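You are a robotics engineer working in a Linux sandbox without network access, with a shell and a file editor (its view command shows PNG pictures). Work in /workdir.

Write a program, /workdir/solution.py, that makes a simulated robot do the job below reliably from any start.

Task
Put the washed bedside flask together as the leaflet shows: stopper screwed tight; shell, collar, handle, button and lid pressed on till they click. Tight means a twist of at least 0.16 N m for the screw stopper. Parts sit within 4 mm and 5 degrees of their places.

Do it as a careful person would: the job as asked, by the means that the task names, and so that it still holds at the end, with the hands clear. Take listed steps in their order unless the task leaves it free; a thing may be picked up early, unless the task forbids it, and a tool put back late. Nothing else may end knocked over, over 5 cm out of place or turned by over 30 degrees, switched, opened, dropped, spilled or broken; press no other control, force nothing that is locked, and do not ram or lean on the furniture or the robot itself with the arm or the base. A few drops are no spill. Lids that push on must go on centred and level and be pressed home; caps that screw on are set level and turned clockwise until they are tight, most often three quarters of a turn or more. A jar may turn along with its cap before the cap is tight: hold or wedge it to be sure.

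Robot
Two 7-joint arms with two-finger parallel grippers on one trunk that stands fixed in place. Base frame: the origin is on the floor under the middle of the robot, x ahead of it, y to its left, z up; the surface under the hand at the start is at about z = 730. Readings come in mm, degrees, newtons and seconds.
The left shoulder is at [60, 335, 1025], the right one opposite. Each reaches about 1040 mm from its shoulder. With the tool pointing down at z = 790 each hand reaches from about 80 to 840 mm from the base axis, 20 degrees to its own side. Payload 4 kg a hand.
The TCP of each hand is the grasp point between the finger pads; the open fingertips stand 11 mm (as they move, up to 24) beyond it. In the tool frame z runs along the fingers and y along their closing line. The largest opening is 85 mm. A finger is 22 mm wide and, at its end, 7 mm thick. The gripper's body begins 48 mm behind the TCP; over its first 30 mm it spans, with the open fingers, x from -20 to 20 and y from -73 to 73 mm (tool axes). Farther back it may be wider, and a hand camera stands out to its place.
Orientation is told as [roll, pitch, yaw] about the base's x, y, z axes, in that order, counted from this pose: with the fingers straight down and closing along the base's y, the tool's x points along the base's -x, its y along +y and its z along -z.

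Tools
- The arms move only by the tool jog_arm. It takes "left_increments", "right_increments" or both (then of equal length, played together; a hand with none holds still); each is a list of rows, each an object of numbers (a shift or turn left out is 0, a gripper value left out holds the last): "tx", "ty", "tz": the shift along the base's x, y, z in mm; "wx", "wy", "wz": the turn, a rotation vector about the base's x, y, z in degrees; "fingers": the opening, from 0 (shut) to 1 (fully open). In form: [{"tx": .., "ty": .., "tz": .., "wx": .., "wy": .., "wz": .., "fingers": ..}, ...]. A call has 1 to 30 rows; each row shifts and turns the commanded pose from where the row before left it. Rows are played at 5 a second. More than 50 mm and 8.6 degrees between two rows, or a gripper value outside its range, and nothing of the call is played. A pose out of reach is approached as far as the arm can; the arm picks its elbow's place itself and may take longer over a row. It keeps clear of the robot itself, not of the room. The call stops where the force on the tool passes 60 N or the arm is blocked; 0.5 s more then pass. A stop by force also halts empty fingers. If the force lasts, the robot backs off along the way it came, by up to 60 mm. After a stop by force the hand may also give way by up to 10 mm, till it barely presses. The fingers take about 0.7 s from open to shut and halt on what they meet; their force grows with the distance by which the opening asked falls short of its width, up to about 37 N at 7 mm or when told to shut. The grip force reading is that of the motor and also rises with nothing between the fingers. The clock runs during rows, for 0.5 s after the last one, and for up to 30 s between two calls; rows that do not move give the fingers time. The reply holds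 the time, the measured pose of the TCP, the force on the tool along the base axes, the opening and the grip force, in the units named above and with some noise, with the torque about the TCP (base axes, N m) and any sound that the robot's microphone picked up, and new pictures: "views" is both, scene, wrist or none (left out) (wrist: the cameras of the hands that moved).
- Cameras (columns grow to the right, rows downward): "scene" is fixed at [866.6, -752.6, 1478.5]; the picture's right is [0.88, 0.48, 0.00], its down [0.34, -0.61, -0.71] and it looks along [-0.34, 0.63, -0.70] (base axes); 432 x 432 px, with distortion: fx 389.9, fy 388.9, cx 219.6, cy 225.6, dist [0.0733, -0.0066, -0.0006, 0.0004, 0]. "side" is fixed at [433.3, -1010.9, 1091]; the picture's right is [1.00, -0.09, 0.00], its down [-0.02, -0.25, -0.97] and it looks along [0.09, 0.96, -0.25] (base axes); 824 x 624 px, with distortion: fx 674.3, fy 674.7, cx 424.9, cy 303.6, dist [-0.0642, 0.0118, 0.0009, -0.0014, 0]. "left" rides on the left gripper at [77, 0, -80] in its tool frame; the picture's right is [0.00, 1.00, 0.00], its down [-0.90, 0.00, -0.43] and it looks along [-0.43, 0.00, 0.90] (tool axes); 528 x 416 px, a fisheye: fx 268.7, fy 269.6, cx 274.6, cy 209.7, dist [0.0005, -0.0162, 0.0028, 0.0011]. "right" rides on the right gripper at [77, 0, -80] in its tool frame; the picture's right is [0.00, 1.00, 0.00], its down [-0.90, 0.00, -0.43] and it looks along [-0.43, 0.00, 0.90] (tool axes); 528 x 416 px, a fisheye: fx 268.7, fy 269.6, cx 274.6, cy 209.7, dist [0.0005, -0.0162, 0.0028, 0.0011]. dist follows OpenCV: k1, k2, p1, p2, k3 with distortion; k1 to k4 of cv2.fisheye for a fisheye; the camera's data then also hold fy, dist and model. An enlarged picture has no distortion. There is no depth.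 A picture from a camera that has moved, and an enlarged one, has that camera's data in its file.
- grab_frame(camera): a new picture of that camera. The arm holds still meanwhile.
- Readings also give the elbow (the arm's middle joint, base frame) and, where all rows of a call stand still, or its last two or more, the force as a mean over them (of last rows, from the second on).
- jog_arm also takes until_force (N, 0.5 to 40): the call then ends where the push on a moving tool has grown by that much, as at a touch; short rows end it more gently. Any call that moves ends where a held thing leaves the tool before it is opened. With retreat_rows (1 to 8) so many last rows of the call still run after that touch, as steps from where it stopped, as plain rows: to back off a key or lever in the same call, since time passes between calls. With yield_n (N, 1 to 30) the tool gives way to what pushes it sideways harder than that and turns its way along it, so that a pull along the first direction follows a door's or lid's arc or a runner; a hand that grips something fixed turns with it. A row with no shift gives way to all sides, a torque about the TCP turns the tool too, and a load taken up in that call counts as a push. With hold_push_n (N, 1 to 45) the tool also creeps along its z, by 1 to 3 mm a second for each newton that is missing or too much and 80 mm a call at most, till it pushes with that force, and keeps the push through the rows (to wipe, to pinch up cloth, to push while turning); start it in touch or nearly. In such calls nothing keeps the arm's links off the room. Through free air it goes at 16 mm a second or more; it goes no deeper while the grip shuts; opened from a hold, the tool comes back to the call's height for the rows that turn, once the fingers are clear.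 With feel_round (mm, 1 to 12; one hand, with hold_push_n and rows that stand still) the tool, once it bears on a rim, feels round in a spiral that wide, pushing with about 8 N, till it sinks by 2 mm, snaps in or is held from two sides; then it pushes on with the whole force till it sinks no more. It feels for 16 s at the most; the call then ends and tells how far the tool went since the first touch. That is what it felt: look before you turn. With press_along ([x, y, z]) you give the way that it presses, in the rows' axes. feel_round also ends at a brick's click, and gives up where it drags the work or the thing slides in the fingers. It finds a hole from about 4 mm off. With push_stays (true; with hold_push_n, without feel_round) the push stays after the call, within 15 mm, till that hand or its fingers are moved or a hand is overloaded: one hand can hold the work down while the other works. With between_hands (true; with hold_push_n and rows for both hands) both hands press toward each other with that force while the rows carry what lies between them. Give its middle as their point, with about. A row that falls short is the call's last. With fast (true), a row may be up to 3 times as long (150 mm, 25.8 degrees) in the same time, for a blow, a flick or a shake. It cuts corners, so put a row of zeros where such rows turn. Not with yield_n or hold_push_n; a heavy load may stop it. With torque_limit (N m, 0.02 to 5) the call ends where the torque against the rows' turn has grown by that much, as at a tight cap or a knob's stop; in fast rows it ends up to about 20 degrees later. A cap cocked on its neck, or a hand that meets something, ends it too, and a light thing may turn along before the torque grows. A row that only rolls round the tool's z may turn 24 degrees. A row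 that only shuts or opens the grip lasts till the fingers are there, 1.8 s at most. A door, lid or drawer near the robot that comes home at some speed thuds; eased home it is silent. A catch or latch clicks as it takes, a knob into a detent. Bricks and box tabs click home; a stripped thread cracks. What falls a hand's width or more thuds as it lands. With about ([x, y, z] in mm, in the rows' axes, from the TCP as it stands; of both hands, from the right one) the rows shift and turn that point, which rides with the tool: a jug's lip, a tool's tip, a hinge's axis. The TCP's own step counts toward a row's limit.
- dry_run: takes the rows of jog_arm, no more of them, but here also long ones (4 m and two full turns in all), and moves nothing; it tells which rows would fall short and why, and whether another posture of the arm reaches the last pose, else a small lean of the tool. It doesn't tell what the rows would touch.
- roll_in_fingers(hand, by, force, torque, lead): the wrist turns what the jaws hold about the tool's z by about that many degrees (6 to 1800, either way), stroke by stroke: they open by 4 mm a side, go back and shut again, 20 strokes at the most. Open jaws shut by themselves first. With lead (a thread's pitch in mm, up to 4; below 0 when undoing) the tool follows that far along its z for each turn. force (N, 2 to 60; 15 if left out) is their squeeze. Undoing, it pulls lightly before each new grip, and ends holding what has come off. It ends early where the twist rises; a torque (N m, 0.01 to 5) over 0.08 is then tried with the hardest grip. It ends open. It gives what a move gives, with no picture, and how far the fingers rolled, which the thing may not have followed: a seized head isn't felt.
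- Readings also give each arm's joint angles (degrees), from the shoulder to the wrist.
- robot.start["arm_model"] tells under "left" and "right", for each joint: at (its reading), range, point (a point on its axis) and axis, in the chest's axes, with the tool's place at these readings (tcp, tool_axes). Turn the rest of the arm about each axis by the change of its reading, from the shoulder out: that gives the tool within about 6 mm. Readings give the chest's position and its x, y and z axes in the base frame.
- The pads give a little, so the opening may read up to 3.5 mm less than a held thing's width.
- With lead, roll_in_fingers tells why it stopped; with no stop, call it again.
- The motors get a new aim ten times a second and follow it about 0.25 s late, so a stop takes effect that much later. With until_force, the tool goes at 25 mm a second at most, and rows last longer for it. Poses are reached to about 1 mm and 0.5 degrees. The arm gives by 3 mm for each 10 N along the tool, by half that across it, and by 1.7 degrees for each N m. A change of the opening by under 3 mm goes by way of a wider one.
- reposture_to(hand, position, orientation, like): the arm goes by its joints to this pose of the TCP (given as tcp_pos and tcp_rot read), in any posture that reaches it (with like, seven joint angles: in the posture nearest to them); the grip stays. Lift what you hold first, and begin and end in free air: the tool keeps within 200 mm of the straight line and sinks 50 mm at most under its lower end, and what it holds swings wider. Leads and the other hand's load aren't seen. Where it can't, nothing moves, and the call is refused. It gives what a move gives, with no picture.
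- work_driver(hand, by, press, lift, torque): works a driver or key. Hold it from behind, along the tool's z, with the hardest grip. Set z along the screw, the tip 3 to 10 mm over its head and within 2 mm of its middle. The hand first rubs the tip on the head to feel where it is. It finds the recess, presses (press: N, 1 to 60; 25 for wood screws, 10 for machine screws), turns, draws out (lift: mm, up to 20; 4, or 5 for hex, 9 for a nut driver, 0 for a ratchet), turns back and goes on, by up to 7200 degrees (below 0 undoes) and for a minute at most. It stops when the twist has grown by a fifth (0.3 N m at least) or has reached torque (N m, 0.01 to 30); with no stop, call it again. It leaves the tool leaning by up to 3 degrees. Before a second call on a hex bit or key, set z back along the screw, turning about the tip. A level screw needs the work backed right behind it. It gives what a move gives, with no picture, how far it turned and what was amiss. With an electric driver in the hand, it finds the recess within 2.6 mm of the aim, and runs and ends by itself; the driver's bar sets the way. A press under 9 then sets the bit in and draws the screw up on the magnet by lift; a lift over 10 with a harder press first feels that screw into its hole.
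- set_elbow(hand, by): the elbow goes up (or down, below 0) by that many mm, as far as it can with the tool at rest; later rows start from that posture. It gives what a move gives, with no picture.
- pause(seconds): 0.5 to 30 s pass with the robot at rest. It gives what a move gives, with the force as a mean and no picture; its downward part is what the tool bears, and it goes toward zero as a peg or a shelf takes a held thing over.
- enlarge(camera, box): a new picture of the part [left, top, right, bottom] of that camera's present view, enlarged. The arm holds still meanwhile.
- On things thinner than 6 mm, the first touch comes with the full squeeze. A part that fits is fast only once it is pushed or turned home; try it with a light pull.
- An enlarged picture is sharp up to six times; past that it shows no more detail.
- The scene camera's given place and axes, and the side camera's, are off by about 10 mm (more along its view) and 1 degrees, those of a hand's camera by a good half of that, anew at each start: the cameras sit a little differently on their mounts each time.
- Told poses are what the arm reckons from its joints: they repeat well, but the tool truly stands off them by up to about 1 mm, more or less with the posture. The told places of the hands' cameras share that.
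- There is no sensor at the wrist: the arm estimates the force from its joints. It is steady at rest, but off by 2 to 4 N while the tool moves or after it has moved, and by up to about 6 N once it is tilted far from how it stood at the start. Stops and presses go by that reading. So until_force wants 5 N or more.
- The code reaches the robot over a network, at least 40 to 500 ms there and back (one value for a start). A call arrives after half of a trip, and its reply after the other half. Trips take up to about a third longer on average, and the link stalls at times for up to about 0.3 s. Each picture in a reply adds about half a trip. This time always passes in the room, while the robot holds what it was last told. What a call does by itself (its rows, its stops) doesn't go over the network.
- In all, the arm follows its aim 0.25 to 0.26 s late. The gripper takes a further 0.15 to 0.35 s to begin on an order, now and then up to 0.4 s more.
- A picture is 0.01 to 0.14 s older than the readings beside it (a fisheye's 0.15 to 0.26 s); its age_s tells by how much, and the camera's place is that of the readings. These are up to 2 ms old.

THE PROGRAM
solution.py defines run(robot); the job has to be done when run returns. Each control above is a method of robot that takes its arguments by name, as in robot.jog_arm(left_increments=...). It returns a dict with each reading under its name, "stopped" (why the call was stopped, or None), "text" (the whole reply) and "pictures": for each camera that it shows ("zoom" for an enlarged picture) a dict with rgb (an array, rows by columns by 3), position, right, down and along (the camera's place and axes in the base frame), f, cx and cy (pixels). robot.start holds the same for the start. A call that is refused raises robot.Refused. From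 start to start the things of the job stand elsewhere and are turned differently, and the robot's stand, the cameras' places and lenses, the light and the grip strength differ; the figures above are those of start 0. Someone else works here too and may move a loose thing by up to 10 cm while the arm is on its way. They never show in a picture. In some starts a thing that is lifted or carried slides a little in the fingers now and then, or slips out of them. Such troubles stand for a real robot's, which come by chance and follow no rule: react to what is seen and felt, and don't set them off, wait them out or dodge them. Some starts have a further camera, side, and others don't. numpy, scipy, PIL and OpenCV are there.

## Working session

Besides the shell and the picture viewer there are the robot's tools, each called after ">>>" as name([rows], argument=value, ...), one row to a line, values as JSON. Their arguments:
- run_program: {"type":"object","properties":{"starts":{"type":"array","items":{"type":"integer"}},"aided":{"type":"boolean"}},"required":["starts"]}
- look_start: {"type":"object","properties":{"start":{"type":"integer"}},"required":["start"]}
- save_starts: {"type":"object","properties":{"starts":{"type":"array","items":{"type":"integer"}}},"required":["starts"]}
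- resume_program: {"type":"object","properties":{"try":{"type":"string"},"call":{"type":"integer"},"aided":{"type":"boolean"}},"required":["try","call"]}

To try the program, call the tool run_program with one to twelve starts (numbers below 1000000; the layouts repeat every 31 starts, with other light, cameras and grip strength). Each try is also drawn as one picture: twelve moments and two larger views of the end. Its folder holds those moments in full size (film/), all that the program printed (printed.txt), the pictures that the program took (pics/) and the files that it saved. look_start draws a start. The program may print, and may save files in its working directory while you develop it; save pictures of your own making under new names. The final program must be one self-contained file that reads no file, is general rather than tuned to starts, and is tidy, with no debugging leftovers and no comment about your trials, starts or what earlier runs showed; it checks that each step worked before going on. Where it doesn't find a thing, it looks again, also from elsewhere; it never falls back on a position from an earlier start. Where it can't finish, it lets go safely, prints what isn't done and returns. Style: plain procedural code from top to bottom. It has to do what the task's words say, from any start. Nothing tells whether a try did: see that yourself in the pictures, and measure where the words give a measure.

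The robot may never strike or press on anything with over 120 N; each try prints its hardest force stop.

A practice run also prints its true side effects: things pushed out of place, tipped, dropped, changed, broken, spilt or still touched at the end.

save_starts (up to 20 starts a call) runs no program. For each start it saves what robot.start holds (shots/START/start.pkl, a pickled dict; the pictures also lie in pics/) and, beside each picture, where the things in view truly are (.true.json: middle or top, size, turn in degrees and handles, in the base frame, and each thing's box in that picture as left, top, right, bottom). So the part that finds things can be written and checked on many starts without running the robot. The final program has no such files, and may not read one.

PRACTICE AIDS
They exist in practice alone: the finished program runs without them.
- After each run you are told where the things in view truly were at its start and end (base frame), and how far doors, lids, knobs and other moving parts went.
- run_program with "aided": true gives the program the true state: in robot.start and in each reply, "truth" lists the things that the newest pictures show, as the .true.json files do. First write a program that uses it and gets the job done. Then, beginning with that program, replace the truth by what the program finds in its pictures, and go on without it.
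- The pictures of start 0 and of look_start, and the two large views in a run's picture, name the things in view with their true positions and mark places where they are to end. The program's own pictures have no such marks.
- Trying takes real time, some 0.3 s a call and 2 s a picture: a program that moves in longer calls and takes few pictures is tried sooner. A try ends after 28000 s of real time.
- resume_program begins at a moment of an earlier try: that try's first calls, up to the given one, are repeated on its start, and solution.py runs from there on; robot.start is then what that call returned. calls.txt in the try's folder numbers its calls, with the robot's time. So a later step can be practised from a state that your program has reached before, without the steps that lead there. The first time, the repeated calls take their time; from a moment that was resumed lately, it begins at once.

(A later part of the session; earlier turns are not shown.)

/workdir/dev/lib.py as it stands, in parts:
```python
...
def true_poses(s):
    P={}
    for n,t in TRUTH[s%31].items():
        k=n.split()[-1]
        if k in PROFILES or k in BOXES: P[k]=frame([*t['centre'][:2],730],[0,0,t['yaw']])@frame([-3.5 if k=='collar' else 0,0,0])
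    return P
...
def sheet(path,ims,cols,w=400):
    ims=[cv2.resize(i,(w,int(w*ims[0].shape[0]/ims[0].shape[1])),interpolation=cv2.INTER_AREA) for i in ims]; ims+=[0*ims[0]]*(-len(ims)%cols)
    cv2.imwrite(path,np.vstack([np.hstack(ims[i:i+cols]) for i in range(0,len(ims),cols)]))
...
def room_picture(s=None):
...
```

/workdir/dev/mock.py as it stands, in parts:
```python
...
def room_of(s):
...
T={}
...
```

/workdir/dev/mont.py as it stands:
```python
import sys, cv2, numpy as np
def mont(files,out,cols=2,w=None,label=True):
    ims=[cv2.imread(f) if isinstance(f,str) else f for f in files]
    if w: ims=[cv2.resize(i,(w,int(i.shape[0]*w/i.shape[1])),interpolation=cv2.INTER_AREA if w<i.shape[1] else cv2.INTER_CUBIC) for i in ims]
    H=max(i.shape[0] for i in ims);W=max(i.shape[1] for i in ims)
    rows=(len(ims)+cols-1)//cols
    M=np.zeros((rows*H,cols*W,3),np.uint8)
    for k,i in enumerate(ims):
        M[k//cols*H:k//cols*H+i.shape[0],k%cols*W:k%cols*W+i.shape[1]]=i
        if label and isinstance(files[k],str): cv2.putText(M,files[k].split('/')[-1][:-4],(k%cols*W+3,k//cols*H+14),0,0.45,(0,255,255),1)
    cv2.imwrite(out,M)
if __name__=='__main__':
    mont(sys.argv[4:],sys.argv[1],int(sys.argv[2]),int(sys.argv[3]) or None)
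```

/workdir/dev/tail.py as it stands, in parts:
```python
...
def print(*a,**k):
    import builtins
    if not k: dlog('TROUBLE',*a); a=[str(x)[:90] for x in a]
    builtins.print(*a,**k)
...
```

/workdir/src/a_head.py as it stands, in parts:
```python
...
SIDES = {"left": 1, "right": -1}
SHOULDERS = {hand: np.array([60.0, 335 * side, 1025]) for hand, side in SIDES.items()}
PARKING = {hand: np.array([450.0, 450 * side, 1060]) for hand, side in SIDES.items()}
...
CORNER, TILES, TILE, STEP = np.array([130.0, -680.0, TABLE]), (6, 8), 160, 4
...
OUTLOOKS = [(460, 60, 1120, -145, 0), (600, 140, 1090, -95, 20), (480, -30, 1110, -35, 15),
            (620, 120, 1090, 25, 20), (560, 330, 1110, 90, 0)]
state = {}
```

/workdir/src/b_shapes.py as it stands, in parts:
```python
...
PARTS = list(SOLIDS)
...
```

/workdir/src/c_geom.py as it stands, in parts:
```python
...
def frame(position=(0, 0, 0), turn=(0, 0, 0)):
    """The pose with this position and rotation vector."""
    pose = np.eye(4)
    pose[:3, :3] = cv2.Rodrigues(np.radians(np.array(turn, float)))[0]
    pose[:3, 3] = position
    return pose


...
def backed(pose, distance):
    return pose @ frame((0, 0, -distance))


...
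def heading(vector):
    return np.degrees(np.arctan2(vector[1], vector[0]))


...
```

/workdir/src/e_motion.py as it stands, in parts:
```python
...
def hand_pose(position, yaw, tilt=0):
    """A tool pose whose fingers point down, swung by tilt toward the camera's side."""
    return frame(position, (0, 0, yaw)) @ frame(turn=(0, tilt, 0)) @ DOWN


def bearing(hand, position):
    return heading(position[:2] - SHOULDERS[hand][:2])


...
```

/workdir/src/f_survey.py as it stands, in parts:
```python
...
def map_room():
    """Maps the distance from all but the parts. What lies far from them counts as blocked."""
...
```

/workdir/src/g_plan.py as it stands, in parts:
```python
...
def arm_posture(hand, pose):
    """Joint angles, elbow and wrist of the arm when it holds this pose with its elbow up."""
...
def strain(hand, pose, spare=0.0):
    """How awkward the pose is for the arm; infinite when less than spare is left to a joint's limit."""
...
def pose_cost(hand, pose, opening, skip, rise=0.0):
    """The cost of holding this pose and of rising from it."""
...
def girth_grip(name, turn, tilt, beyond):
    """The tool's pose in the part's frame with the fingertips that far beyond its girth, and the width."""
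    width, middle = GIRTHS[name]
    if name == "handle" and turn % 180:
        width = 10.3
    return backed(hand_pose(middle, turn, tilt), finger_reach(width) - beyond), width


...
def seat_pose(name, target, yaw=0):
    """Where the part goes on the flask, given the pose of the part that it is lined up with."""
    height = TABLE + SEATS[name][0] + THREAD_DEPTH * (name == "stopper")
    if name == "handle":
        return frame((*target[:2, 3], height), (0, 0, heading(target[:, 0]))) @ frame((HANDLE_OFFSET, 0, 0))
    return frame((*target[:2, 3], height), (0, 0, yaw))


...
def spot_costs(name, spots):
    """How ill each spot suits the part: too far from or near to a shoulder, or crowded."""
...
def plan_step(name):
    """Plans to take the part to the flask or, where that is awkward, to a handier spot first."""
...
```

```bash
cd /workdir && cat src/i_job.py; cat dev/tail.py
```

```text
def shift_flask(name, pose):
    """Takes over a new measure of one fitted part for all of them."""
    change = pose @ inverse(state["places"][name])
    for each in state["built"]:
        state["places"][each] = change @ state["places"][each]


def find_flask(hand, name):
    """Measures where this fitted part, and with it the flask, now stands."""
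    pose = sight(hand, name, state["places"][name], 20, 30)
    if pose is None:
        state["lost"].append("flask")
        raise RuntimeError("the flask is not where it stood")
    shift_flask(name, pose)


def search_flask():
    """Looks for the flask around the place where it stood."""
    name = [each for each in state["built"] if each in ("foot", "shell", "collar")][-1]
    place = state["places"][name]
    views = look_around(middle_of(name, place), 220, wide_view)
    poses = [slide_search(views, name, frame(corner) @ place, level_grid(36, 3), 3)[0] for corner in level_grid(108, 72)]
    fits = [close_fit(views, name, [pose], 4, 180, []) for pose in poses]
    shift_flask(name, max(fits, key=lambda fit: fit[1] * colour_match(views, name, fit[0]))[0])
    map_room()


# ---------------------------------------------------------------- handling the parts

def clear_rise(name, place, tool, width):
    """How far the tool has to rise from its grip for the fingertips to pass over the part."""
    return top_of(name, place) - apply(tool, finger_links(width)[0])[:, 2].min()


def grasp(hand, width, squeeze):
    set_fingers(hand, width - squeeze)
    return abs(reading(hand, "opening") - width) < 5


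def take(hand, name, grip, width):
    """Looks at the part from close by, grips it and measures how it sits in the fingers."""
    planned = state["places"][name]
    rise = clear_rise(name, planned, planned @ grip, width)
    travel(hand, lifted(planned @ grip, rise + 25), min(85, width + 16))
    place = sight(hand, name, planned, 14, 180)
    if place is None:
        state["lost"].append(name)
        raise RuntimeError("it is not where it was")
    state["places"][name] = place
    if np.linalg.norm(turn_of(place @ inverse(planned))) > 12:
        raise RuntimeError("it is turned differently")
    go_to(hand, lifted(place @ grip, rise + 8))
    if not (advance(hand, place @ grip, 5, 10) and grasp(hand, width, GRIPS[name][2])):
        move(hand, lifted(place @ grip, rise + 25), 10, opening=width + 16)
        state["lost"].append(name)
        raise RuntimeError("the fingers did not get it")
    tool = tool_pose(hand)
    centred = frame(tool[:3, 1] * ((tool - place @ grip)[:3, 3] @ tool[:3, 1])) @ place
    gripped = sight(hand, name, centred, 4, 6)
    state["held"][hand] = (name, inverse(tool) @ (centred if gripped is None else gripped))
    state["width"] = reading(hand, "opening")


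def held_pose(hand):
    return tool_pose(hand) @ state["held"][hand][1]


def holding_at(hand, pose):
    """The tool's pose that puts the held part at this pose."""
    return pose @ inverse(state["held"][hand][1])


def check_grip(hand):
    """Measures anew how the part sits in the fingers; tells whether that is still as it was gripped."""
    name, in_hand = state["held"][hand]
    tool, pose = tool_pose(hand), held_pose(hand)
    views, others = [close_view(hand, name, pose, 10)], screens(hand, name, pose)
    freedoms = [*np.eye(3, 6), [0, 0, 0, *tool[:3, 1]]]
    shifts = level_grid(14, 1)[:, [0, 2, 1]] @ tool[:3, :3].T
    found = [slide_search(views, name, tool @ frame(turn=(0, swing, 0)) @ in_hand, shifts, 1.2, others)
             for swing in range(-21, 22, 3)]
    fits = [refine(views, name, each, freedoms, tool[:3, 3], others)
            for each, _ in sorted(found, key=lambda each: -each[1])[:3] + [found[7]]]
    slid, best = max(fits, key=lambda fit: fit[1] - np.linalg.norm((fit[0] - pose)[:3, 3]) / 200)
    stayed, share = refine(views, name, pose, np.insert(pose[:3, :2].T, [0, 0, 0], 0, axis=1), others=others)
    firm = share > max(0.3, best - 0.25) and np.linalg.norm((stayed - pose)[:3, 3]) < 1.8
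    if firm or best > 0.4:
        state["held"][hand] = (name, inverse(tool) @ (stayed if firm else slid))
    return firm


def let_go(hand, place, back=0):
    """Opens the fingers on a part that rests at this place, and takes them clear of it."""
    name = state["held"].pop(hand)[0]
    state["places"][name] = place
    set_fingers(hand, state["width"] + 12)
    if back:
        move(hand, backed(tool_pose(hand), back), 10)
    move(hand, lifted(tool_pose(hand), max(0, clear_rise(name, place, tool_pose(hand), state["width"])) + 25), 15, rest=2)


def set_down(hand, goal):
    """Puts the held part down on the table."""
    name = state["held"][hand][0]
    travel(hand, lifted(holding_at(hand, goal), 30))
    check_grip(hand)
    go_to(hand, lifted(holding_at(hand, goal), 16))
    advance(hand, lifted(holding_at(hand, goal), -5), 1.5, 6)
    let_go(hand, goal, 20 * (tool_pose(hand)[2, 2] > -0.7))
    if upright(goal):
        state["shifted"].add(name)
    else:
        state["lost"].append(name)


def viewpoint(hand, name, goal):
    """A pose beside the goal from which the camera sees the flask past the held part."""
    target = SEATS[name][1]
    top = apply(state["places"][target], [0, 0, HEIGHTS[target]])
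    for rise, share in itertools.product((20, 50, 90, 140), (1, 0.7, 0.4)):
        pose = lifted(holding_at(hand, goal), entry_height(name) + rise)
        ahead, eye = unit(pose[:3, 0] * [1, 1, 0]), apply(pose, [77, 0, -80])
        rays = apply(pose, load_points(hand, 0)) - eye
        shadow = np.max((eye + rays * (top[2] - eye[2]) / rays[:, 2:] - top) @ ahead)
        back = 75 if name == "handle" else np.clip(shadow + 0.8 * SOLIDS[target][-1][1], 25, 110)
        pose = frame(-share * back * ahead) @ pose
        if strain(hand, pose, 1) < np.inf and room_for(hand, [pose], float(reading(hand, "opening"))) > 10:
            return pose
    raise RuntimeError("there is no room to look at the flask")


def press_home(hand, name, mover, direction):
    """Steps the mover till the part under the hand clicks or the push is too hard; gives the steps taken."""
    idle, steps = reading(hand, "contact_force")[2], 0
    while "snap" not in state["sounds"] and steps < 30 and reading(hand, "contact_force")[2] - idle < CLICK_FORCES[name]:
        nudge(mover, direction)
        steps += 1
    return steps


def insert(hand, name, yaw):
    """Lines the held part up with the flask and lets it down; tells whether it came home."""
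    target = SEATS[name][1]
    travel(hand, viewpoint(hand, name, seat_pose(name, state["places"][target], yaw)))
    if not check_grip(hand):
        raise RuntimeError("it has slid in the fingers")
    find_flask(hand, target)
    outlook, seat = tool_pose(hand), holding_at(hand, seat_pose(name, state["places"][target], yaw))
    above = lifted(seat, max(outlook[2, 3] - seat[2, 3], entry_height(name) + 10))
    move(hand, above, 20)
    go_to(hand, lifted(seat, entry_height(name)))
    if advance(hand, lifted(seat, 3), 1.5, 6) and "snap" not in state["sounds"]:
        advance(hand, lifted(seat, 1 if name in CLICK_FORCES else -1), 1, 6)
    home = tool_pose(hand)[2, 3] - seat[2, 3] < (4.5 if name in CLICK_FORCES else 2.5)
    if home and name in CLICK_FORCES and name not in STEADIED:
        steps = press_home(hand, name, hand, -1)
        home = "snap" in state["sounds"]
        if steps > 1:
            nudge(hand, min(steps - 1, 2))
    if not home:
        move(hand, above, 10)
        move(hand, outlook, 20)
    return home


def fit(name):
    """Takes the part to the flask, or to a handier spot on the table."""
    if name not in state["places"]:
        search(name)
    place = state["places"][name]
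    if on_flask(place) and (name in STEADIED or name not in CLICK_FORCES):
        return state["built"].append(name)
    cost, hand, grip, width, goal = plan_step(name)
    if name == "foot" and upright(place) and spot_costs(name, place[None, :3, 3])[0][0] < cost + 0.7:
        return state["built"].append(name)
    if cost == np.inf:
        state["lost"].append(name)
        raise RuntimeError("neither hand can get at it")
    work_with(hand)
    take(hand, name, grip, width)
    if not on_flask(goal):
        return set_down(hand, goal)
    yaw = heading(goal[:, 0])
    if not any(insert(hand, name, yaw) for _ in range(2)):
        raise RuntimeError("it does not go home")
    let_go(hand, seat_pose(name, state["places"][SEATS[name][1]], yaw))
    if "snap" in state["sounds"]:
        state["fast"].add(name)
    elif sight(hand, name, state["places"][name], 4, 6) is None:
        state["lost"].append(name)
        raise RuntimeError("it does not show in its place")
    state["built"].append(name)


# ---------------------------------------------------------------- fastening with two hands

@contextlib.contextmanager
def side_grip(hand, name, grip):
    """Holds the flask by its shell or collar meanwhile."""
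    travel(hand, backed(state["places"][name] @ grip, SIDE_RUN), 85)
    find_flask(hand, name)
    pose = state["places"][name] @ grip
    try:
        go_to(hand, backed(pose, 45))
        if not (advance(hand, pose, 4, 8) and grasp(hand, GIRTHS[name][0], 85)):
            raise RuntimeError(f"the fingers did not get the {name}")
        yield pose
    finally:
        set_fingers(hand, 85)
        move(hand, backed(pose, SIDE_RUN), 15)


def press_on(hand, name, holder, hold):
    """The holder lifts the flask against the other hand's fingertips, so that its foot takes no load."""
    advance(hand, lifted(top_pose(hand, name, state["places"][name]), 2), 4, 7)
    nudge(holder, 3)
    nudge(holder, -press_home(hand, name, holder, 1))
    move(holder, hold, 2)
    move(hand, lifted(tool_pose(hand), 30), 15, opening=PRESS_OPENING + 10)
    return "snap" in state["sounds"]


def screw_in(hand):
    """Turns the stopper clockwise, stroke by stroke, till a new stroke meets the twist at once."""
    stopper, width, tight = state["places"]["stopper"], GRIPS["stopper"][0], False
    bottom = TABLE + SEATS["stopper"][0]
    for _ in range(8):
        start = top_pose(hand, "stopper", stopper, 100)
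        go_to(hand, start, 10)
        raise_elbow(hand)
        if not grasp(hand, width, width):
            break
        stopped = play(hand, [lifted(start, max(-THREAD_PITCH * angle / 360, bottom - stopper[2, 3])) @ frame(turn=(0, 0, angle))
                              for angle in range(8, 201, 8)], torque_limit=TWIST)
        turned = 100 - lean_and_spin(hand, tool_pose(hand))[1]
        stopper[2, 3] = max(stopper[2, 3] - THREAD_PITCH * turned / 360, bottom)
        tight = bool(stopped) and turned < 25 and stopper[2, 3] < bottom + 3
        if tight:
            break
        set_fingers(hand, width + 12)
    set_fingers(hand, width + 12)
    move(hand, lifted(tool_pose(hand), 45), 15)
    return tight


def fasten(name):
    """Presses or screws a loosely fitted part home while the other hand holds the flask."""
    cost, hand, holder, grip = plan_fastening(name)
    if cost == np.inf:
        raise RuntimeError("neither hand can hold the flask")
    screw = name == "stopper"
    work_with(hand)
    travel(hand, lifted(top_pose(hand, name, state["places"][name], 100 * screw), 30 + 12 * screw),
           PRESS_OPENING + 16 * screw)
    with side_grip(holder, STEADIED[name], grip) as hold:
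        find_flask(hand, name)
        if screw_in(hand) if screw else press_on(hand, name, holder, hold):
            state["fast"].add(name)
    park(holder)
    if name not in state["fast"]:
        raise RuntimeError(f"the {name} does not come fast")


def refasten():
    """A joint has popped open: grips the parts that clicked, one by one, and presses them home again."""
    for name in [each for each in ("shell", "collar", "handle") if each in state["fast"]]:
        if state["popped"] <= 0:
            break
        place = state["places"][name]
        if name == "handle":
            _, hand, grip, width, _ = plan_move(name, standing_grips(name, True), [(0, place, 30)])
            work_with(hand)
            take(hand, name, grip, width)
            press_home(hand, name, hand, -1)
            let_go(hand, place)
        else:
            (_, grip), hand = min(((plan_side_grip(each, name, place), each) for each in SIDES), key=lambda plan: plan[0][0])
            work_with(hand)
            with side_grip(hand, name, grip):
                for _ in range(3):
                    nudge(hand, -("snap" not in state["sounds"]))
        state["popped"] -= state["sounds"].count("snap")
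    state["unmended"], state["popped"] = state["popped"] > 0, 0


# ---------------------------------------------------------------- the job

def clear_up():
    """After a setback: puts down what a hand still holds, and looks for what is lost."""
    for hand, (name, _) in list(state["held"].items()):
        stand = state["places"][name]
        if abs(reading(hand, "opening") - state["width"]) > 2.2 and reading(hand, "opening") < state["width"]:
            state["places"][name] = held_pose(hand)
            del state["held"][hand]
            state["lost"].append(name)
        else:
            set_down(hand, frame(table_goals(name)[0][1][:3, 3], turn_of(stand)) if on_flask(stand) else stand)
    while state["lost"]:
        name = state["lost"].pop()
        search_flask() if name == "flask" else search(name)


def open_steps():
    """The steps still to be taken, in the leaflet's order."""
    steps = []
    for name in PARTS:
        if name not in state["built"]:
            steps.append((fit, name))
        if name in STEADIED and name not in state["fast"]:
            steps.append((fasten, name))
    return steps


def assemble():
    setbacks = dict.fromkeys(PARTS, 0)
    while (open_steps() or state["popped"]) and max(setbacks.values()) < ATTEMPTS:
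        step, name = (open_steps() or [(None, "lid")])[0]
        try:
            clear_up()
            refasten() if state["popped"] else step(name)
        except (RuntimeError, state["robot"].Refused) as trouble:
            print(f"{name}: {trouble}")
            setbacks[name] += 1
    for hand in SIDES:
        with contextlib.suppress(RuntimeError):
            park(hand)


def run(robot):
    state.update({"robot": robot, "readings": robot.start, "aim": {}, "sounds": [], "popped": 0, "unmended": False,
                  "mount": {hand: np.eye(4) for hand in SIDES}, "white": {}, "room": np.full((1, 1, 1), 1000.0),
                  "places": {}, "held": {}, "built": [], "fast": set(), "shifted": set(), "lost": []})
    survey()
    assemble()
    undone = [f"{step.__name__} the {name}" for step, name in open_steps()]
    print("Not done: " + ", ".join(undone) if undone else "The flask is put together.")


# ======== dev tail
import pickle, traceback, os
np.set_printoptions(precision=1,suppress=True,linewidth=200)
DEV={'n':0,'views':[],'truth':{},'log':open('dev.txt','w')}
def dlog(*a): print(f"[{DEV['n']} {state['readings'].get('t',0):.0f}s]",*a,file=DEV['log'],flush=True)
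def _wrap(name):
    def deco(f):
        old=globals()[name]; globals()[name]=lambda *a,**k:f(old,*a,**k)
    return deco
@_wrap('call')
def _(old,control,**k):
    r=old(control,**k); DEV['n']+=1
    if r.get('truth'): DEV['truth']={t['name'].split()[-1]:t for t in r['truth']}
    ex=[l for l in r['text'].split('\n') if l and not l.startswith(('left','right','chest','t:'))]
    h='left' if 'left_increments' in k else 'right' if 'right_increments' in k else k.get('hand')
    if h: dlog('   ',control[:3],h[0],len(k.get(h+'_increments',[])),{a:b for a,b in k.items() if 'incre' not in a and a!='hand'} or '',r[h+'_tcp_pos'],r[h+'_tcp_rot'],'F',r[h+'_contact_force'],'Tz',r[h+'_ft_torque'][2],'op',r[h+'_opening'],r[h+'_grip_force'],'J',np.round(r[h+'_joint angles']).astype(int),*ex)
    return r
def _true(n):
    t=DEV['truth'].get(n)
    return t and (np.array(t['centre']),t['yaw'],t.get('tilt'),t.get('foot_top_z'))
def _err(n,p):
    t=_true(n)
    if not t or p is None: return ''
    return f"err {apply(p,[3.5*(n=='collar'),0,HEIGHTS[n]/2])-t[0]} dyaw {wrap(heading(p[:,0])-t[1])*(n in BOXES):.1f} tilt {t[2]} z {t[3]}"
@_wrap('refine')
def _(old,*a,**k):
    r=old(*a,**k); DEV['last']=r; DEV.setdefault('all',[]).append(r); return r
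@_wrap('close_view')
def _(old,hand,name,pose,margin):
    v=old(hand,name,pose,margin)
    DEV['views'].append(dict(n=DEV['n'],hand=hand,name=name,pose=pose,tool=v['tool'],opening=v['opening'],lens={k:x for k,x in v['lens'].items() if k!='rgb'},truth=DEV['truth'],mount=dict(state['mount']),held=dict(state['held']),places=dict(state['places']),by=[f.name for f in traceback.extract_stack() if f.name not in('_','<lambda>')][-3:]))
    return v
@_wrap('wide_view')
def _(old,hand):
    v=old(hand)
    DEV['views'].append(dict(n=DEV['n'],hand=hand,name=None,tool=v['tool'],opening=v['opening'],lens={k:x for k,x in v['lens'].items() if k!='rgb'},truth=DEV['truth'],mount=dict(state['mount']),held=dict(state['held']),places=dict(state['places'])))
    return v
@_wrap('sight')
def _(old,hand,name,pose,*a,**k):
    r=old(hand,name,pose,*a,**k); p,s=DEV['last']
    dlog('SIGHT',name,'ok' if r is not None else 'MISS',f'{s:.2f}',p[:3,3],'moved',(p-pose)[:3,3],_err(name,p)); return r
@_wrap('check_grip')
def _(old,hand):
    n,g=state['held'][hand]; DEV['all']=[]; r=old(hand); d=state['held'][hand][1]
    dlog('GRIP',n,'firm' if r else 'SLID',[round(float(s),2) for p,s in DEV['all']],'d',(d-g)[:3,3],turn_of(d@inverse(g))[1].round(1),_err(n,held_pose(hand))); return r
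@_wrap('inspect')
def _(old,n,g):
    DEV['all']=[]; p,s=old(n,g); dlog('INSPECT',n,f'{s:.2f}',middle_of(n,p),'axis',p[:3,2],[round(float(s),2) for p,s in DEV['all']],_err(n,p)); return p,s
@_wrap('plan_fastening')
def _(old,n):
    r=old(n)
    if n in state['built']: dlog('FASTEN',n,round(r[0],1),r[1:3])
    return r
@_wrap('plan_step')
def _(old,name):
    r=old(name); dlog('PLAN',name,round(r[0],1),r[1],*([] if r[1] is None else ['tilt',np.degrees(np.arcsin(r[2][2,0])).round(),'goal',r[4][:3,3],heading(r[4][:,0]).round()])); return r
def print(*a,**k):
    import builtins
    if not k: dlog('TROUBLE',*a); a=[str(x)[:90] for x in a]
    builtins.print(*a,**k)
def _checkpoint(tag):
    dlog('=====',tag)
    s={k:v for k,v in state.items() if k not in('robot','readings','room','first view','aim')}
    pickle.dump(s,open(f"state{DEV['n']}.pkl",'wb'))
    if not os.path.exists('room.pkl'): pickle.dump({'first view':{h:{**v,'fields':{}} for h,v in state['first view'].items()}},open('room.pkl','wb'))
@_wrap('fit')
def _(old,name): _checkpoint(name); return old(name)
@_wrap('fasten')
def _(old,n):
    _checkpoint('fasten '+n); rel=lambda:_true('stopper') and _true('collar') and _true('collar')[1]-_true('stopper')[1]
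    a=rel()
    try: return old(n)
    finally:
        if n=='stopper' and a is not None and rel() is not None: print('turned',(rel()-a)%360+360)
@_wrap('search_flask')
def _(old): _checkpoint('search_flask'); return old()
@_wrap('refasten')
def _(old): _checkpoint('refasten'); print('POP'); return old()
@_wrap('search')
def _(old,n): _checkpoint('search '+n); return old(n)
@_wrap('table_fits')
def _(old,v,n,*a,**k):
    r=old(v,n,*a,**k); dlog('FITS',n,[(*middle_of(n,p)[:2].round().astype(int).tolist(),round(float(p[2,2]),1),round(float(s),2)) for p,s in r[:4]]); return r
@_wrap('survey')
def _(old):
    if state['robot'].start['t']>1:
        state.update(pickle.loads(zlib.decompress(base64.b64decode(RESUME)))); DEV['n']=RESUME_N; map_room(); return
    old(); dlog('MOUNT',[(m[:3,3],turn_of(m)) for m in state['mount'].values()])
    for n,p in state['places'].items(): dlog('FOUND',n,p[:2,3],heading(p[:,0]).round())
@_wrap('run')
def _(old,robot):
    try: old(robot)
    except Exception as e: dlog(traceback.format_exc()); print('CRASH',repr(e)[:200],state['built'][-1:])
    finally: pickle.dump(DEV['views'],open('views.pkl','wb')); dlog('END')
```

```bash
cd /workdir && cat dev/mock.py dev/lib.py dev/ed.py dev/show.sh
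```

```text
exec(open('/workdir/dev/lib.py').read())
def room_of(s):
    if os.path.exists(f'dev/obst{s}.npy'): return np.load(f'dev/obst{s}.npy')
    H=np.zeros(np.multiply(TILES,TILE//STEP)); G=np.dstack([*np.indices(H.shape)*STEP,0*H])+CORNER
    for n,t in TRUTH[s].items():
        k=n.split()[-1]
        if k in('leaflet','bottle','dish'):
            L=apply(inverse(frame(t['centre'],(0,0,t['yaw']))),G); m=(abs(L[...,0])<t['size'][0]/2)&(abs(L[...,1])<t['size'][1]/2)
            H[m]=((L[...,1]/193+.5)*265)[m] if k=='leaflet' else t['size'][2]
    return H
T={}
tool_pose=lambda h:T[h]
def go(h,p,op):
    r=route(h,T[h],p,op); T[h]=p; return '' if r else '!route'
rng=np.random.default_rng(int(sys.argv[1])); 
for s in map(int,sys.argv[2:]):
    t=time.time(); P=true_poses(s)
    for n in P: P[n]=frame(P[n][:3,3],(0,0,(heading(P[n][:,0]) if sys.argv[1]=='0' else rng.uniform(0,360))*(n in BOXES)))
    state.update(places=P,held={},built=['foot'],working='right',shifted=set()); state.update(heights=room_of(s).copy(),table=cv2.convexHull(np.float32([p[:2,3] for p in P.values()])),known=[p[h][:2] for p in (SHOULDERS,PARKING) for h in SIDES]+[np.array([o[0]-60.,k*o[1]]) for o in OUTLOOKS for k in(1,-1)]); map_room()
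    home={h:hand_pose(PARKING[h],bearing(h,PARKING[h])+180) for h in SIDES}; T.update(home); out=[]
    for n in PARTS:
        for k in range(3):
            c,h,grip,w,goal=plan_step(n)
            if n=='foot':
                stay=spot_costs(n,P[n][None,:3,3])[0][0]; out.append(f'stay{stay:.1f}/{c:.1f}')
                if stay<c+.7: break
            if c==np.inf: out.append(n.upper()+'-FAIL'); break
            e=''
            if h!=state['working']: o=state['working']; e+=go(o,home[o],60); state['working']=h
            e+=go(h,lifted(P[n]@grip,GRIPS[n][1]+25),min(85,w+16)); T[h]=P[n]@grip; state['held'][h]=(n,inverse(grip))
            fl=goal[2,3]>735
            e+=go(h,lifted(goal@frame((50*(n=='handle' and fl),0,0))@grip,entry_height(n)+20 if fl else 20),w); state['held']={}; T[h]=goal@grip; P[n]=goal
            tl=np.degrees(np.arcsin(grip[2,0]))
            if abs(tl)>35 or c>2.5 or e or not fl: out.append(f"{n[:3]}{'' if fl else '>T'}:{h[0]}{tl:.0f},{c:.1f}{e}")
            state['shifted'].add(n)
            if fl or n=='foot': break
        if c==np.inf and n!='foot': P[n]=seat_pose(n,P[SEATS[n][1]],90)
        state['built'].append(n)
        if n in STEADIED:
            c,a,b,g=plan_fastening(n); e=''
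            if c<np.inf:
                p=P[STEADIED[n]]@g; e=go(b,home[b],30)+go(a,lifted(top_pose(a,n,P[n]),35),50)+go(b,backed(p,SIDE_RUN),85)+go(b,home[b],85); state['working']=a
            out.append(f"[{b[0]}{heading(p[:,2]):.0f},{c:.1f}{e}]" if c<np.inf else '[FAIL]')
    print(s,f'{time.time()-t:.0f}s',*out,flush=True)
import pickle,sys,glob,time,os
os.chdir('/workdir'); sys.path.insert(0,'dev')
from mont import mont
for f in sorted(glob.glob('src/*.py')): exec(compile(open(f).read(),f,'exec'))
np.set_printoptions(precision=2,suppress=True,linewidth=170)
TRUTH=pickle.load(open('dev/truth.pkl','rb'))
def true_poses(s):
    P={}
    for n,t in TRUTH[s%31].items():
        k=n.split()[-1]
        if k in PROFILES or k in BOXES: P[k]=frame([*t['centre'][:2],730],[0,0,t['yaw']])@frame([-3.5 if k=='collar' else 0,0,0])
    return P
def load_survey(path):
    state['mount']={h:np.eye(4) for h in SIDES}
    L=pickle.load(open(path,'rb'))
    return [make_view(e['hand'],e['pic'],e['tool'],e['opening']) for e in L]
def draw(v,P,gam=.8,up=1):
    im=(255*(v['lens']['rgb'][...,::-1]/255.)**gam).astype('u1').copy(); im[v['free']<.5]//=2
    im=cv2.resize(im,None,fx=up,fy=up)
    for n,T in P.items():
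        for p in seen_edges(v,n,T)[1]: cv2.circle(im,(int(((p[0]+.5)*up-.5)*16),int(((p[1]+.5)*up-.5)*16)),8,(0,255,0),-1,cv2.LINE_AA,4)
    return im
CAL29={'right':frame([5.11,-2.05,-10],[-.54,.51,-.19]),'left':frame([1.55,7.02,3.18],[.23,-.19,-.08])}
def old_view(e,margin=1.5):
    state['readings']=e['r']; h=e['cam']
    return make_view(h,e['pic'],tool_pose(h),e['r'][h+'_opening'])
def precal(path):
    V=load_survey(path)
    for h in SIDES: centre_on_fingers([v for v in V if v['hand']==h and v['opening']>84])
    return [make_view(v['hand'],v['lens'],v['tool'],v['opening']) for v in V]
def load_run(d):
    V=pickle.load(open(d+'/views.pkl','rb')); F=[f for f in sorted(glob.glob(d+'/pics/*.png'),key=lambda f:int(os.path.basename(f).split('_')[0])) if not os.path.basename(f).startswith('000')]
    assert len(F)==len(V),(len(F),len(V))
    for v,f in zip(V,F): v['file']=f
    return V
def open_view(e):
    state.update(mount=dict(e['mount']),held=e['held'],places=dict(e['places']))
    return make_view(e['hand'],{**e['lens'],'rgb':cv2.imread(e['file'])[...,::-1]},e['tool'],e['opening'])
def others_of(e):
    P=dict(e['places'])
    for n,g in e['held'].values(): P[n]=e['tool']@g
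    return [(n,p) for n,p in P.items() if n!=e['name'] and np.linalg.norm((p-e['pose'])[:2,3])<160]
def survey_views(d):
    V=[open_view(e) for e in load_run(d)[:10]]
    return list(pickle.load(open(d+'/room.pkl','rb'))['first view'].values())+V
def sheet(path,ims,cols,w=400):
    ims=[cv2.resize(i,(w,int(w*ims[0].shape[0]/ims[0].shape[1])),interpolation=cv2.INTER_AREA) for i in ims]; ims+=[0*ims[0]]*(-len(ims)%cols)
    cv2.imwrite(path,np.vstack([np.hstack(ims[i:i+cols]) for i in range(0,len(ims),cols)]))
def load_state(d,n):
    state.update(pickle.load(open(f'runs/{d}/state{n}.pkl','rb'))); state.update(pickle.load(open(f'runs/{d}/room.pkl','rb')))
    R={}
    for l in open(f'runs/{d}/dev.txt'):
        m=re.match(r'\[(\d+) \d+s\] +\w\w\w (l|r) \d+ (\{.*?\})? \[(.*?)\] \[(.*?)\].* op (\S+)',l)
        if m and int(m[1])<=n:
            h={'l':'left','r':'right'}[m[2]]; R[h+'_tcp_pos']=eval(m[4]); R[h+'_tcp_rot']=eval(m[5]); R[h+'_opening']=float(m[6])
    state['readings']=R; state['aim']={}
    if 'heights' in state: map_room()
def room_picture(s=None):
    H=(state['room']<=0).sum(2)*STEP; im=cv2.applyColorMap((H.clip(0,300)*.85).astype('u1'),cv2.COLORMAP_JET); im[H==0]=255; im[H>390]=160
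    im=cv2.resize(im,None,fx=2,fy=2,interpolation=cv2.INTER_NEAREST); px=lambda p:tuple(int(v) for v in ((np.array(p[:2])-CORNER[:2])/2)[::-1])
    for n,p in state['places'].items(): cv2.circle(im,px(p[:3,3]),int(RADII[n]/2),(0,150,0),1); cv2.putText(im,n[:3],px(p[:3,3]),0,.35,(0,0,0))
    if s is not None:
        for n,t in TRUTH[s%31].items():
            if 'size' not in t: continue
            if n.split()[-1] not in SOLIDS: cv2.polylines(im,[np.int32([px(apply(frame(t['centre'],(0,0,t.get('yaw',0))),[a*t['size'][0]/2,b*t['size'][1]/2,0])) for a,b in((1,1),(1,-1),(-1,-1),(-1,1))])],True,(255,0,255))
            else: cv2.circle(im,px(t['centre']),2,(0,0,255),-1)
    return im
def surveys(which=None):
    for d in sorted(glob.glob('runs/*_start*/room.pkl')):
        d=d.split('/')[1]; s=int(d.split('start')[1])
        if int(d[:3])<23 or which and not re.search(which,d) or 'MOUNT' not in open(f'runs/{d}/dev.txt').read(): continue
        n=min(int(f.split('state')[-1][:-4]) for f in glob.glob(f'runs/{d}/state*.pkl'))
        V=survey_views('runs/'+d); load_state(d,n)
        yield s,[make_view(v['hand'],v['lens'],v['tool'],v['opening']) for v in V]
    for s in (29,20,8,25,28,9,14,12):
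        if which and not re.search(which,f'015_start{s}'): continue
        V=load_survey(f'runs/015_start{s}/survey.pkl'); state['mount'],state['places']=pickle.load(open(f'dev/cal{s}.pkl','rb'))
        yield s,[make_view(v['hand'],v['lens'],v['tool'],v['opening']) for v in V]
import re,glob
def _file(text):
    F=[f for f in glob.glob('/workdir/src/*.py') if text in open(f).read()]; assert len(F)==1,(text,F); return F[0]
def sub(a,b):
    p=_file(a); s=open(p).read(); assert s.count(a)==1,a; open(p,'w').write(s.replace(a,b))
def fn(name,new):
    p=_file('def '+name+'('); s=open(p).read(); m=re.search(r'^(@functools.cache\n)?def '+name+r'\(.*?(?=^\n\n|\Z)',s,re.S|re.M)
    open(p,'w').write(s[:m.start()]+(new.strip('\n')+'\n'+s[m.end():] if new else s[m.end()+2:]))
#!/bin/sh
# sh dev/show.sh RUN from to
sed -n "$2,$3p" runs/$1/dev.txt | sed -E "s/J \[[^]]*\]//; s/\{'until_force': ([0-9]+)\}/uf\1/; s/stopped in row ([0-9]+) \([a-z ]*\): /STOP\1 /; s/the force on the tool changed by/F+/; s/; the commanded pose.*//; s/ +/ /g" | cut -c1-${4:-190}
```

```bash
cd /workdir && export OPENBLAS_NUM_THREADS=1 && cat > dev/q30.py <<'E'
import sys; sys.argv=['x','0']
exec(open('/workdir/dev/mock.py').read())
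ims=[]
for s in (11,20,29,8,14,19,3,18):
    P=true_poses(s)
    state.update(places=P,held={},built=['foot'],working='right',shifted=set()); state.update(heights=room_of(s).copy(),table=cv2.convexHull(np.float32([p[:2,3] for p in P.values()])),known=[p[h][:2] for p in (SHOULDERS,PARKING) for h in SIDES]+[np.array([o[0]-60.,k*o[1]]) for o in OUTLOOKS for k in(1,-1)]); map_room()
    home={h:hand_pose(PARKING[h],bearing(h,PARKING[h])+180) for h in SIDES}; T.update(home)
    c,h,grip,w,goal=plan_step('foot'); stay=spot_costs('foot',P['foot'][None,:3,3])[0][0]
    im=room_picture(s)
    if stay>=c+.7: P['foot']=goal
    for n in PARTS[1:6]: P[n]=seat_pose(n,P['foot']); state['built'].append(n)
    px=lambda p:tuple(int(v) for v in ((np.array(p[:2])-CORNER[:2])/2)[::-1])
    cv2.circle(im,px(P['foot'][:3,3]),19,(0,0,255),2); cv2.putText(im,str(s),(10,30),0,1,(0,0,0),2)
    print(s,P['foot'][:2,3])
    for name,tilt in (('shell',80),('collar',90)):
        pl=seat_pose(name,P['foot'])
        for hand in SIDES:
            row=[]
            for a in range(-180,180,20):
                pose=pl@girth_grip(name,a,tilt,7)[0]
                if SIDES[hand]*pose[1,2]>0.2: continue
                st=max(strain(hand,backed(pose,b),5) for b in (0,70)); c=max(pose_cost(hand,backed(pose,b),85,state['built']+['collar']) for b in (0,70))
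                row.append(f"{heading(pose[:,2]):.0f}:{'S' if st==np.inf else 'X' if c==np.inf else round(c,1)}")
            print('  ',name,hand,*row)
    ims.append(im)
sheet('v/a.png',ims,4,480)
E
python dev/q30.py
```

```text
11 [335.  75.]
   shell left 0:S 180:S -160:S -140:S -120:S -100:S -80:S -60:S -40:S -20:S
   shell right 0:S 20:S 40:S 60:S 80:S 100:S 120:S 140:X 160:S 180:S
   collar left 0:S 180:S -160:S -140:S -120:S -100:S -80:S -60:S -40:S -20:S
   collar right 0:S 20:S 40:S 60:S 80:S 100:S 120:S 140:S 160:S 180:S
20 [497. 271.]
   shell left 0:S 180:S -160:S -140:S -120:S -100:X -80:S -60:S -40:S -20:S
   shell right 0:S 20:S 40:S 60:S 80:S 100:S 120:S 140:S 160:S 180:S
   collar left 0:S 180:S -160:S -140:S -120:S -100:S -80:S -60:S -40:S -20:S
   collar right 0:S 20:S 40:S 60:S 80:S 100:S 120:S 140:S 160:S 180:S
29 [384.   3.]
   shell left 0:S 180:S -160:S -140:S -120:S -100:S -80:S -60:S -40:S -20:S
   shell right 0:S 20:S 40:S 60:S 80:S 100:S 120:S 140:S 160:S 180:S
   collar left 0:S 180:S -160:S -140:S -120:S -100:S -80:S -60:S -40:S -20:S
   collar right 0:S 20:S 40:S 60:S 80:S 100:S 120:S 140:S 160:S 180:S
8 [403. -64.]
   shell left 0:S 180:S -160:S -140:S -120:1.6 -100:S -80:S -60:S -40:S -20:S
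   shell right 0:S 20:S 40:S 60:S 80:S 100:S 120:S 140:S 160:S 180:S
   collar left 0:S 180:S -160:S -140:S -120:4.5 -100:S -80:S -60:S -40:S -20:S
   collar right 0:S 20:S 40:S 60:S 80:S 100:S 120:S 140:S 160:S 180:S
14 [505. -50.]
   shell left 0:S 180:S -160:S -140:S -120:X -100:4.2 -80:S -60:S -40:S -20:S
   shell right 0:S 20:S 40:S 60:S 80:S 100:S 120:X 140:S 160:S 180:S
   collar left 0:S 180:S -160:S -140:S -120:S -100:S -80:S -60:S -40:S -20:S
   collar right 0:S 20:S 40:S 60:S 80:S 100:S 120:S 140:S 160:S 180:S
19 [470.  -9.]
   shell left 0:S 180:S -160:S -140:S -120:X -100:S -80:S -60:S -40:S -20:S
   shell right 0:S 20:S 40:S 60:S 80:S 100:S 120:X 140:S 160:S 180:S
   collar left 0:S 180:S -160:S -140:S -120:X -100:S -80:S -60:S -40:S -20:S
   collar right 0:S 20:S 40:S 60:S 80:S 100:S 120:S 140:S 160:S 180:S
3 [387.  52.]
   shell left 0:S 180:S -160:S -140:S -120:S -100:S -80:S -60:S -40:S -20:S
   shell right 0:S 20:S 40:S 60:S 80:S 100:S 120:S 140:S 160:S 180:S
   collar left 0:S 180:S -160:S -140:S -120:S -100:S -80:S -60:S -40:S -20:S
   collar right 0:S 20:S 40:S 60:S 80:S 100:S 120:S 140:S 160:S 180:S
18 [ 561. -142.]
   shell left 0:S 180:S -160:S -140:S -120:3.3 -100:0.6 -80:S -60:S -40:S -20:S
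   shell right 0:S 20:S 40:S 60:S 80:S 100:X 120:S 140:S 160:S 180:S
   collar left 0:S 180:S -160:S -140:S -120:4.0 -100:0.6 -80:S -60:S -40:S -20:S
   collar right 0:S 20:S 40:S 60:S 80:S 100:X 120:S 140:S 160:S 180:S
```

View /workdir/v/a.png

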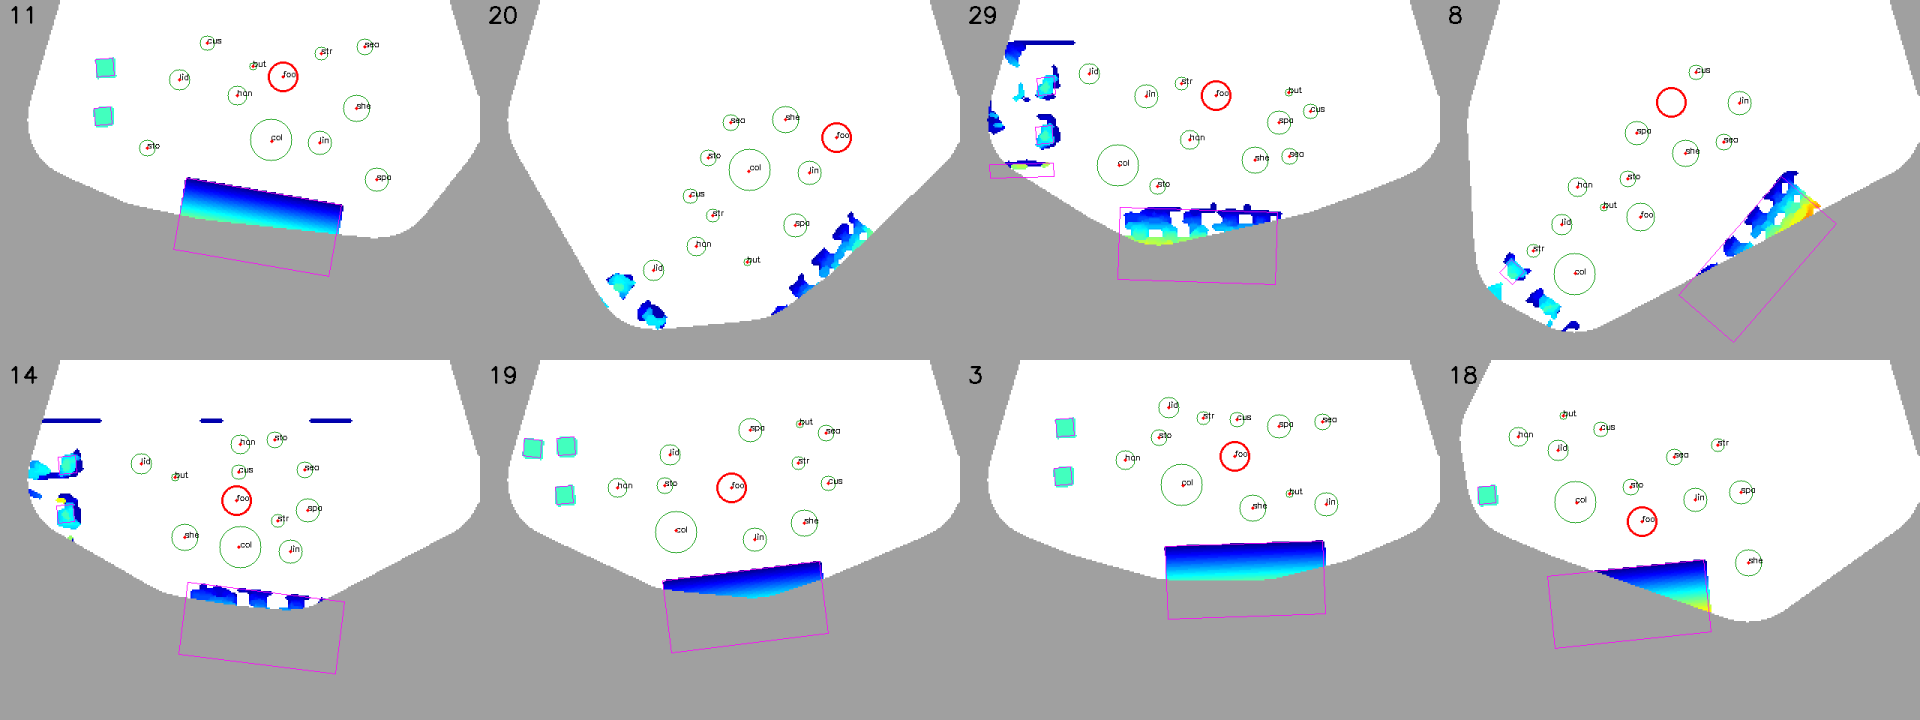

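```bash
cd /workdir && export OPENBLAS_NUM_THREADS=1 && cat > dev/q31.py <<'E'
exec(open('/workdir/dev/lib.py').read())
np.set_printoptions(precision=0)
for foot in ((384,3),(497,271),(560,-100)):
  pl=seat_pose('collar',frame((*foot,730)))
  for hand in SIDES:
    print(foot,hand)
    for a in range(-180,180,30):
        pose=pl@girth_grip('collar',a,90,7)[0]
        if SIDES[hand]*pose[1,2]>0.2: continue
        print('  ',round(heading(pose[:,2])),'camz',pose[2,0].round(1),arm_posture(hand,pose)[0],arm_posture(hand,backed(pose,70))[0])
E
python dev/q31.py; grep -n "" runs/024*/dev.txt | sed -n 3,12p | cut -c1-260
```

```text
(384, 3) left
   0 camz 1.0 [ 89.  64.   0. 124.  91.  90. 171.] [101.  64.   0. 123.  79.  89. 173.]
   180 camz 1.0 [ 27.  96.   0.   9. -63. 149. 120.] [ 25.  99.   0.   0. -71. 153. 111.]
   -150 camz 1.0 [ 16.  76.   0.  61. -55. 118. 146.] [ 12.  83.   0.  43. -57. 127. 137.]
   -120 camz 1.0 [  7.  66.   0.  95. -68.  97. 163.] [ -0.  68.   0.  88. -62. 102. 159.]
   -90 camz 1.0 [   3.   65.    0.  126.  -93.   90. -170.] [ -10.   65.    0.  125.  -81.   88. -171.]
   -60 camz 1.0 [  19.   80.    0.  150. -127.  125. -143.] [  -1.   91.    0.  156. -102.  116. -115.]
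   -30 camz 1.0 [ 74.  79.   0. 149. 125. 122. 143.] [ 94.  89.   0. 155. 102. 113. 119.]
(384, 3) right
   0 camz 1.0 [ 89.  64.   0. 123.  91.  90. 172.] [100.  64.   0. 122.  80.  89. 174.]
   30 camz 1.0 [ 75.  78.   0. 148. 125. 121. 144.] [ 94.  87.   0. 154. 103. 112. 121.]
   60 camz 1.0 [  21.   79.    0.  149. -129.  126. -144.] [   1.   91.    0.  156. -103.  119. -116.]
   90 camz 1.0 [   4.   65.    0.  126.  -94.   91. -170.] [  -9.   65.    0.  125.  -82.   89. -170.]
   120 camz 1.0 [  8.  66.   0.  95. -69.  97. 163.] [  0.  68.   0.  88. -63. 102. 159.]
   150 camz 1.0 [ 17.  76.   0.  60. -56. 118. 146.] [ 12.  83.   0.  42. -58. 127. 136.]
   180 camz 1.0 [ 28. 100.   0.   0. -72. 151. 111.] [ 25.  99.   0.   0. -71. 153. 111.]
(497, 271) left
   0 camz 1.0 [ 28.  90.   0. 156. 128. 143. 135.] [ 52. 110.   0. 163.  88. 128.  86.]
   180 camz 1.0 [  5. 100.   0.   0. -27. 169. 154.] [  4.  99.   0.   0. -27. 170. 154.]
   -150 camz 1.0 [ -8.  94.   0.  15. -52. 151. 132.] [-10.  99.   0.   0. -66. 158. 115.]
   -120 camz 1.0 [-19.  77.   0.  58. -50. 122. 147.] [-23.  85.   0.  37. -55. 133. 136.]
   -90 camz 1.0 [-30.  67.   0.  91. -62. 101. 161.] [-36.  69.   0.  82. -57. 106. 157.]
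   -60 camz 1.0 [ -37.   64.    0.  121.  -83.   89. -175.] [ -48.   64.    0.  119.  -72.   89. -178.]
   -30 camz 1.0 [ -30.   77.    0.  148. -112.  111. -139.] [ -52.   82.    0.  151.  -95.   97. -127.]
(497, 271) right
   0 camz 1.0 [  79.   76.    0.   62.   98.   83. -139.] [  85.   75.    0.   65.   94.   87. -140.]
   30 camz 1.0 [  70.   66.    0.   97.  139.   77. -169.] [  76.   64.    0.  107.  134.   84. -174.]
   60 camz 1.0 [  50.   65.    0.  106. -170.   80.  178.] [  48.   64.    0.  119. -168.   92. -179.]
   90 camz 1.0 [  34.   68.    0.   87. -121.   76.  159.] [  27.   67.    0.   94. -115.   82.  163.]
   120 camz 1.0 [ 29.  84.   0.  39. -90.  91. 123.] [ 23.  85.   0.  37. -86.  96. 122.]
   150 camz 1.0 [ 32.  99.   0.   0. -85. 117. 100.] [ 28.  98.   0.   0. -85. 121. 100.]
   180 camz 1.0 [ 39.  98.   0.   0. -81. 141. 102.] [ 36.  97.   0.   0. -80. 143. 102.]
(560, -100) left
   0 camz 1.0 [  67.   66.    0.   98.  112.   84. -165.] [  75.   65.    0.  102.  104.   87. -168.]
   180 camz 1.0 [ 28.  98.   0.   0. -75. 151. 107.] [ 26.  97.   0.   0. -75. 153. 107.]
   -150 camz 1.0 [ 20.  99.   0.   0. -83. 130. 102.] [ 16.  98.   0.   0. -82. 133. 102.]
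   -120 camz 1.0 [ 14.  83.   0.  41. -81. 103. 125.] [  8.  88.   0.  29. -80. 109. 119.]
   -90 camz 1.0 [  13.   68.    0.   89. -102.   85.  157.] [  6.  67.   0.  91. -95.  88. 159.]
   -60 camz 1.0 [  25.   64.    0.  116. -145.   90. -180.] [  18.   65.    0.  126. -138.   98. -173.]
   -30 camz 1.0 [ 51.  64.   0. 120. 159.  94. 179.] [ 56.  66.   0. 131. 153. 105. 172.]
(560, -100) right
   0 camz 1.0 [ 52.  66.   0. 130. 127. 100. 167.] [ 64.  68.   0. 136. 114. 100. 158.]
   30 camz 1.0 [  19.   70.    0.  140. -167.  120. -174.] [  14.   81.    0.  151. -156.  139. -161.]
   60 camz 1.0 [  -7.   64.    0.  122. -113.   93. -174.] [ -18.   65.    0.  126. -102.   92. -170.]
   90 camz 1.0 [ -9.  67.   0.  91. -81.  93. 158.] [-17.  68.   0.  87. -75.  97. 156.]
   120 camz 1.0 [ -3.  81.   0.  48. -67. 115. 134.] [ -8.  88.   0.  29. -70. 123. 123.]
   150 camz 1.0 [  6.  99.   0.   0. -77. 143. 106.] [  3.  99.   0.   0. -77. 146. 106.]
   180 camz 1.0 [ 16.  99.   0.   0. -62. 162. 119.] [ 15.  98.   0.   0. -62. 163. 119.]
3:[214 406s] STEADY 5.454428202696659 200 70
4:[215 413s]     jog l 22  [438.6, -125.7, 870.7] [0.1, 69.9, -159.8] F [0.1, -0.2, -0.7] Tz -0.14 op 85.3 0.1 J [  92   63   23   80   54   66 -134]
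5:[216 414s]     set l 0 {'by': 9.810737118903944} [438.6, -126.1, 871.2] [0.2, 69.9, -159.7] F [-0.9, 0.2, -0.9] Tz -0.24 op 85.3 0.1 J [  88   62   17   80   59   70 -137]
6:[217 418s]     jog l 14 {'until_force': 10} [499.4, -103.4, 846.7] [0.1, 69.9, -159.8] F [-2.5, -0.6, -1.8] Tz -0.26 op 85.3 0.1 J [  83   65   20   82   62   63 -138]
7:[218 420s]     jog l 3  [499.1, -103.4, 846.8] [0.1, 69.9, -159.9] F [-1.4, -0.1, -2.2] Tz -0.27 op 71.1 26.3 J [  83   65   20   82   62   63 -138]
8:[218 420s] X [-0.3, -0.04, -1.3, 0.23, -1.83, -0.63, 1.5, 0.33] [('shell', 16.0, 0, [500.0, -103.0, 817.0]), ('collar', 75.0, 0, [501.0, -99.0, 914.0]), ('stopper', -67.0, 0, [500.0, -103.0, 961.0])]
9:[219 425s]     jog r 5  [499.5, -103.5, 982.8] [0.0, -0.1, -62.5] F [-1.8, 1.8, 0.3] Tz -0.07 op 62.6 0.0 J [ 20  29 -12  81   6  71  85]
10:[220 426s]     jog r 3  [499.4, -103.2, 983.3] [0.1, 0.0, -62.5] F [-1.7, 1.5, 0.5] Tz 0.04 op 62.6 0.1 J [ 20  29 -12  81   6  71  85]
11:[221 428s]     jog r 3  [499.4, -103.2, 983.3] [0.1, 0.0, -62.2] F [-1.3, 2.6, -0.3] Tz 0.08 op 45.6 26.5 J [ 20  29 -12  81   6  71  86]
12:[221 428s] X [-0.34, 0.01, -1.63, 0.3, -1.93, -1.4, 2.4, -0.17]
```

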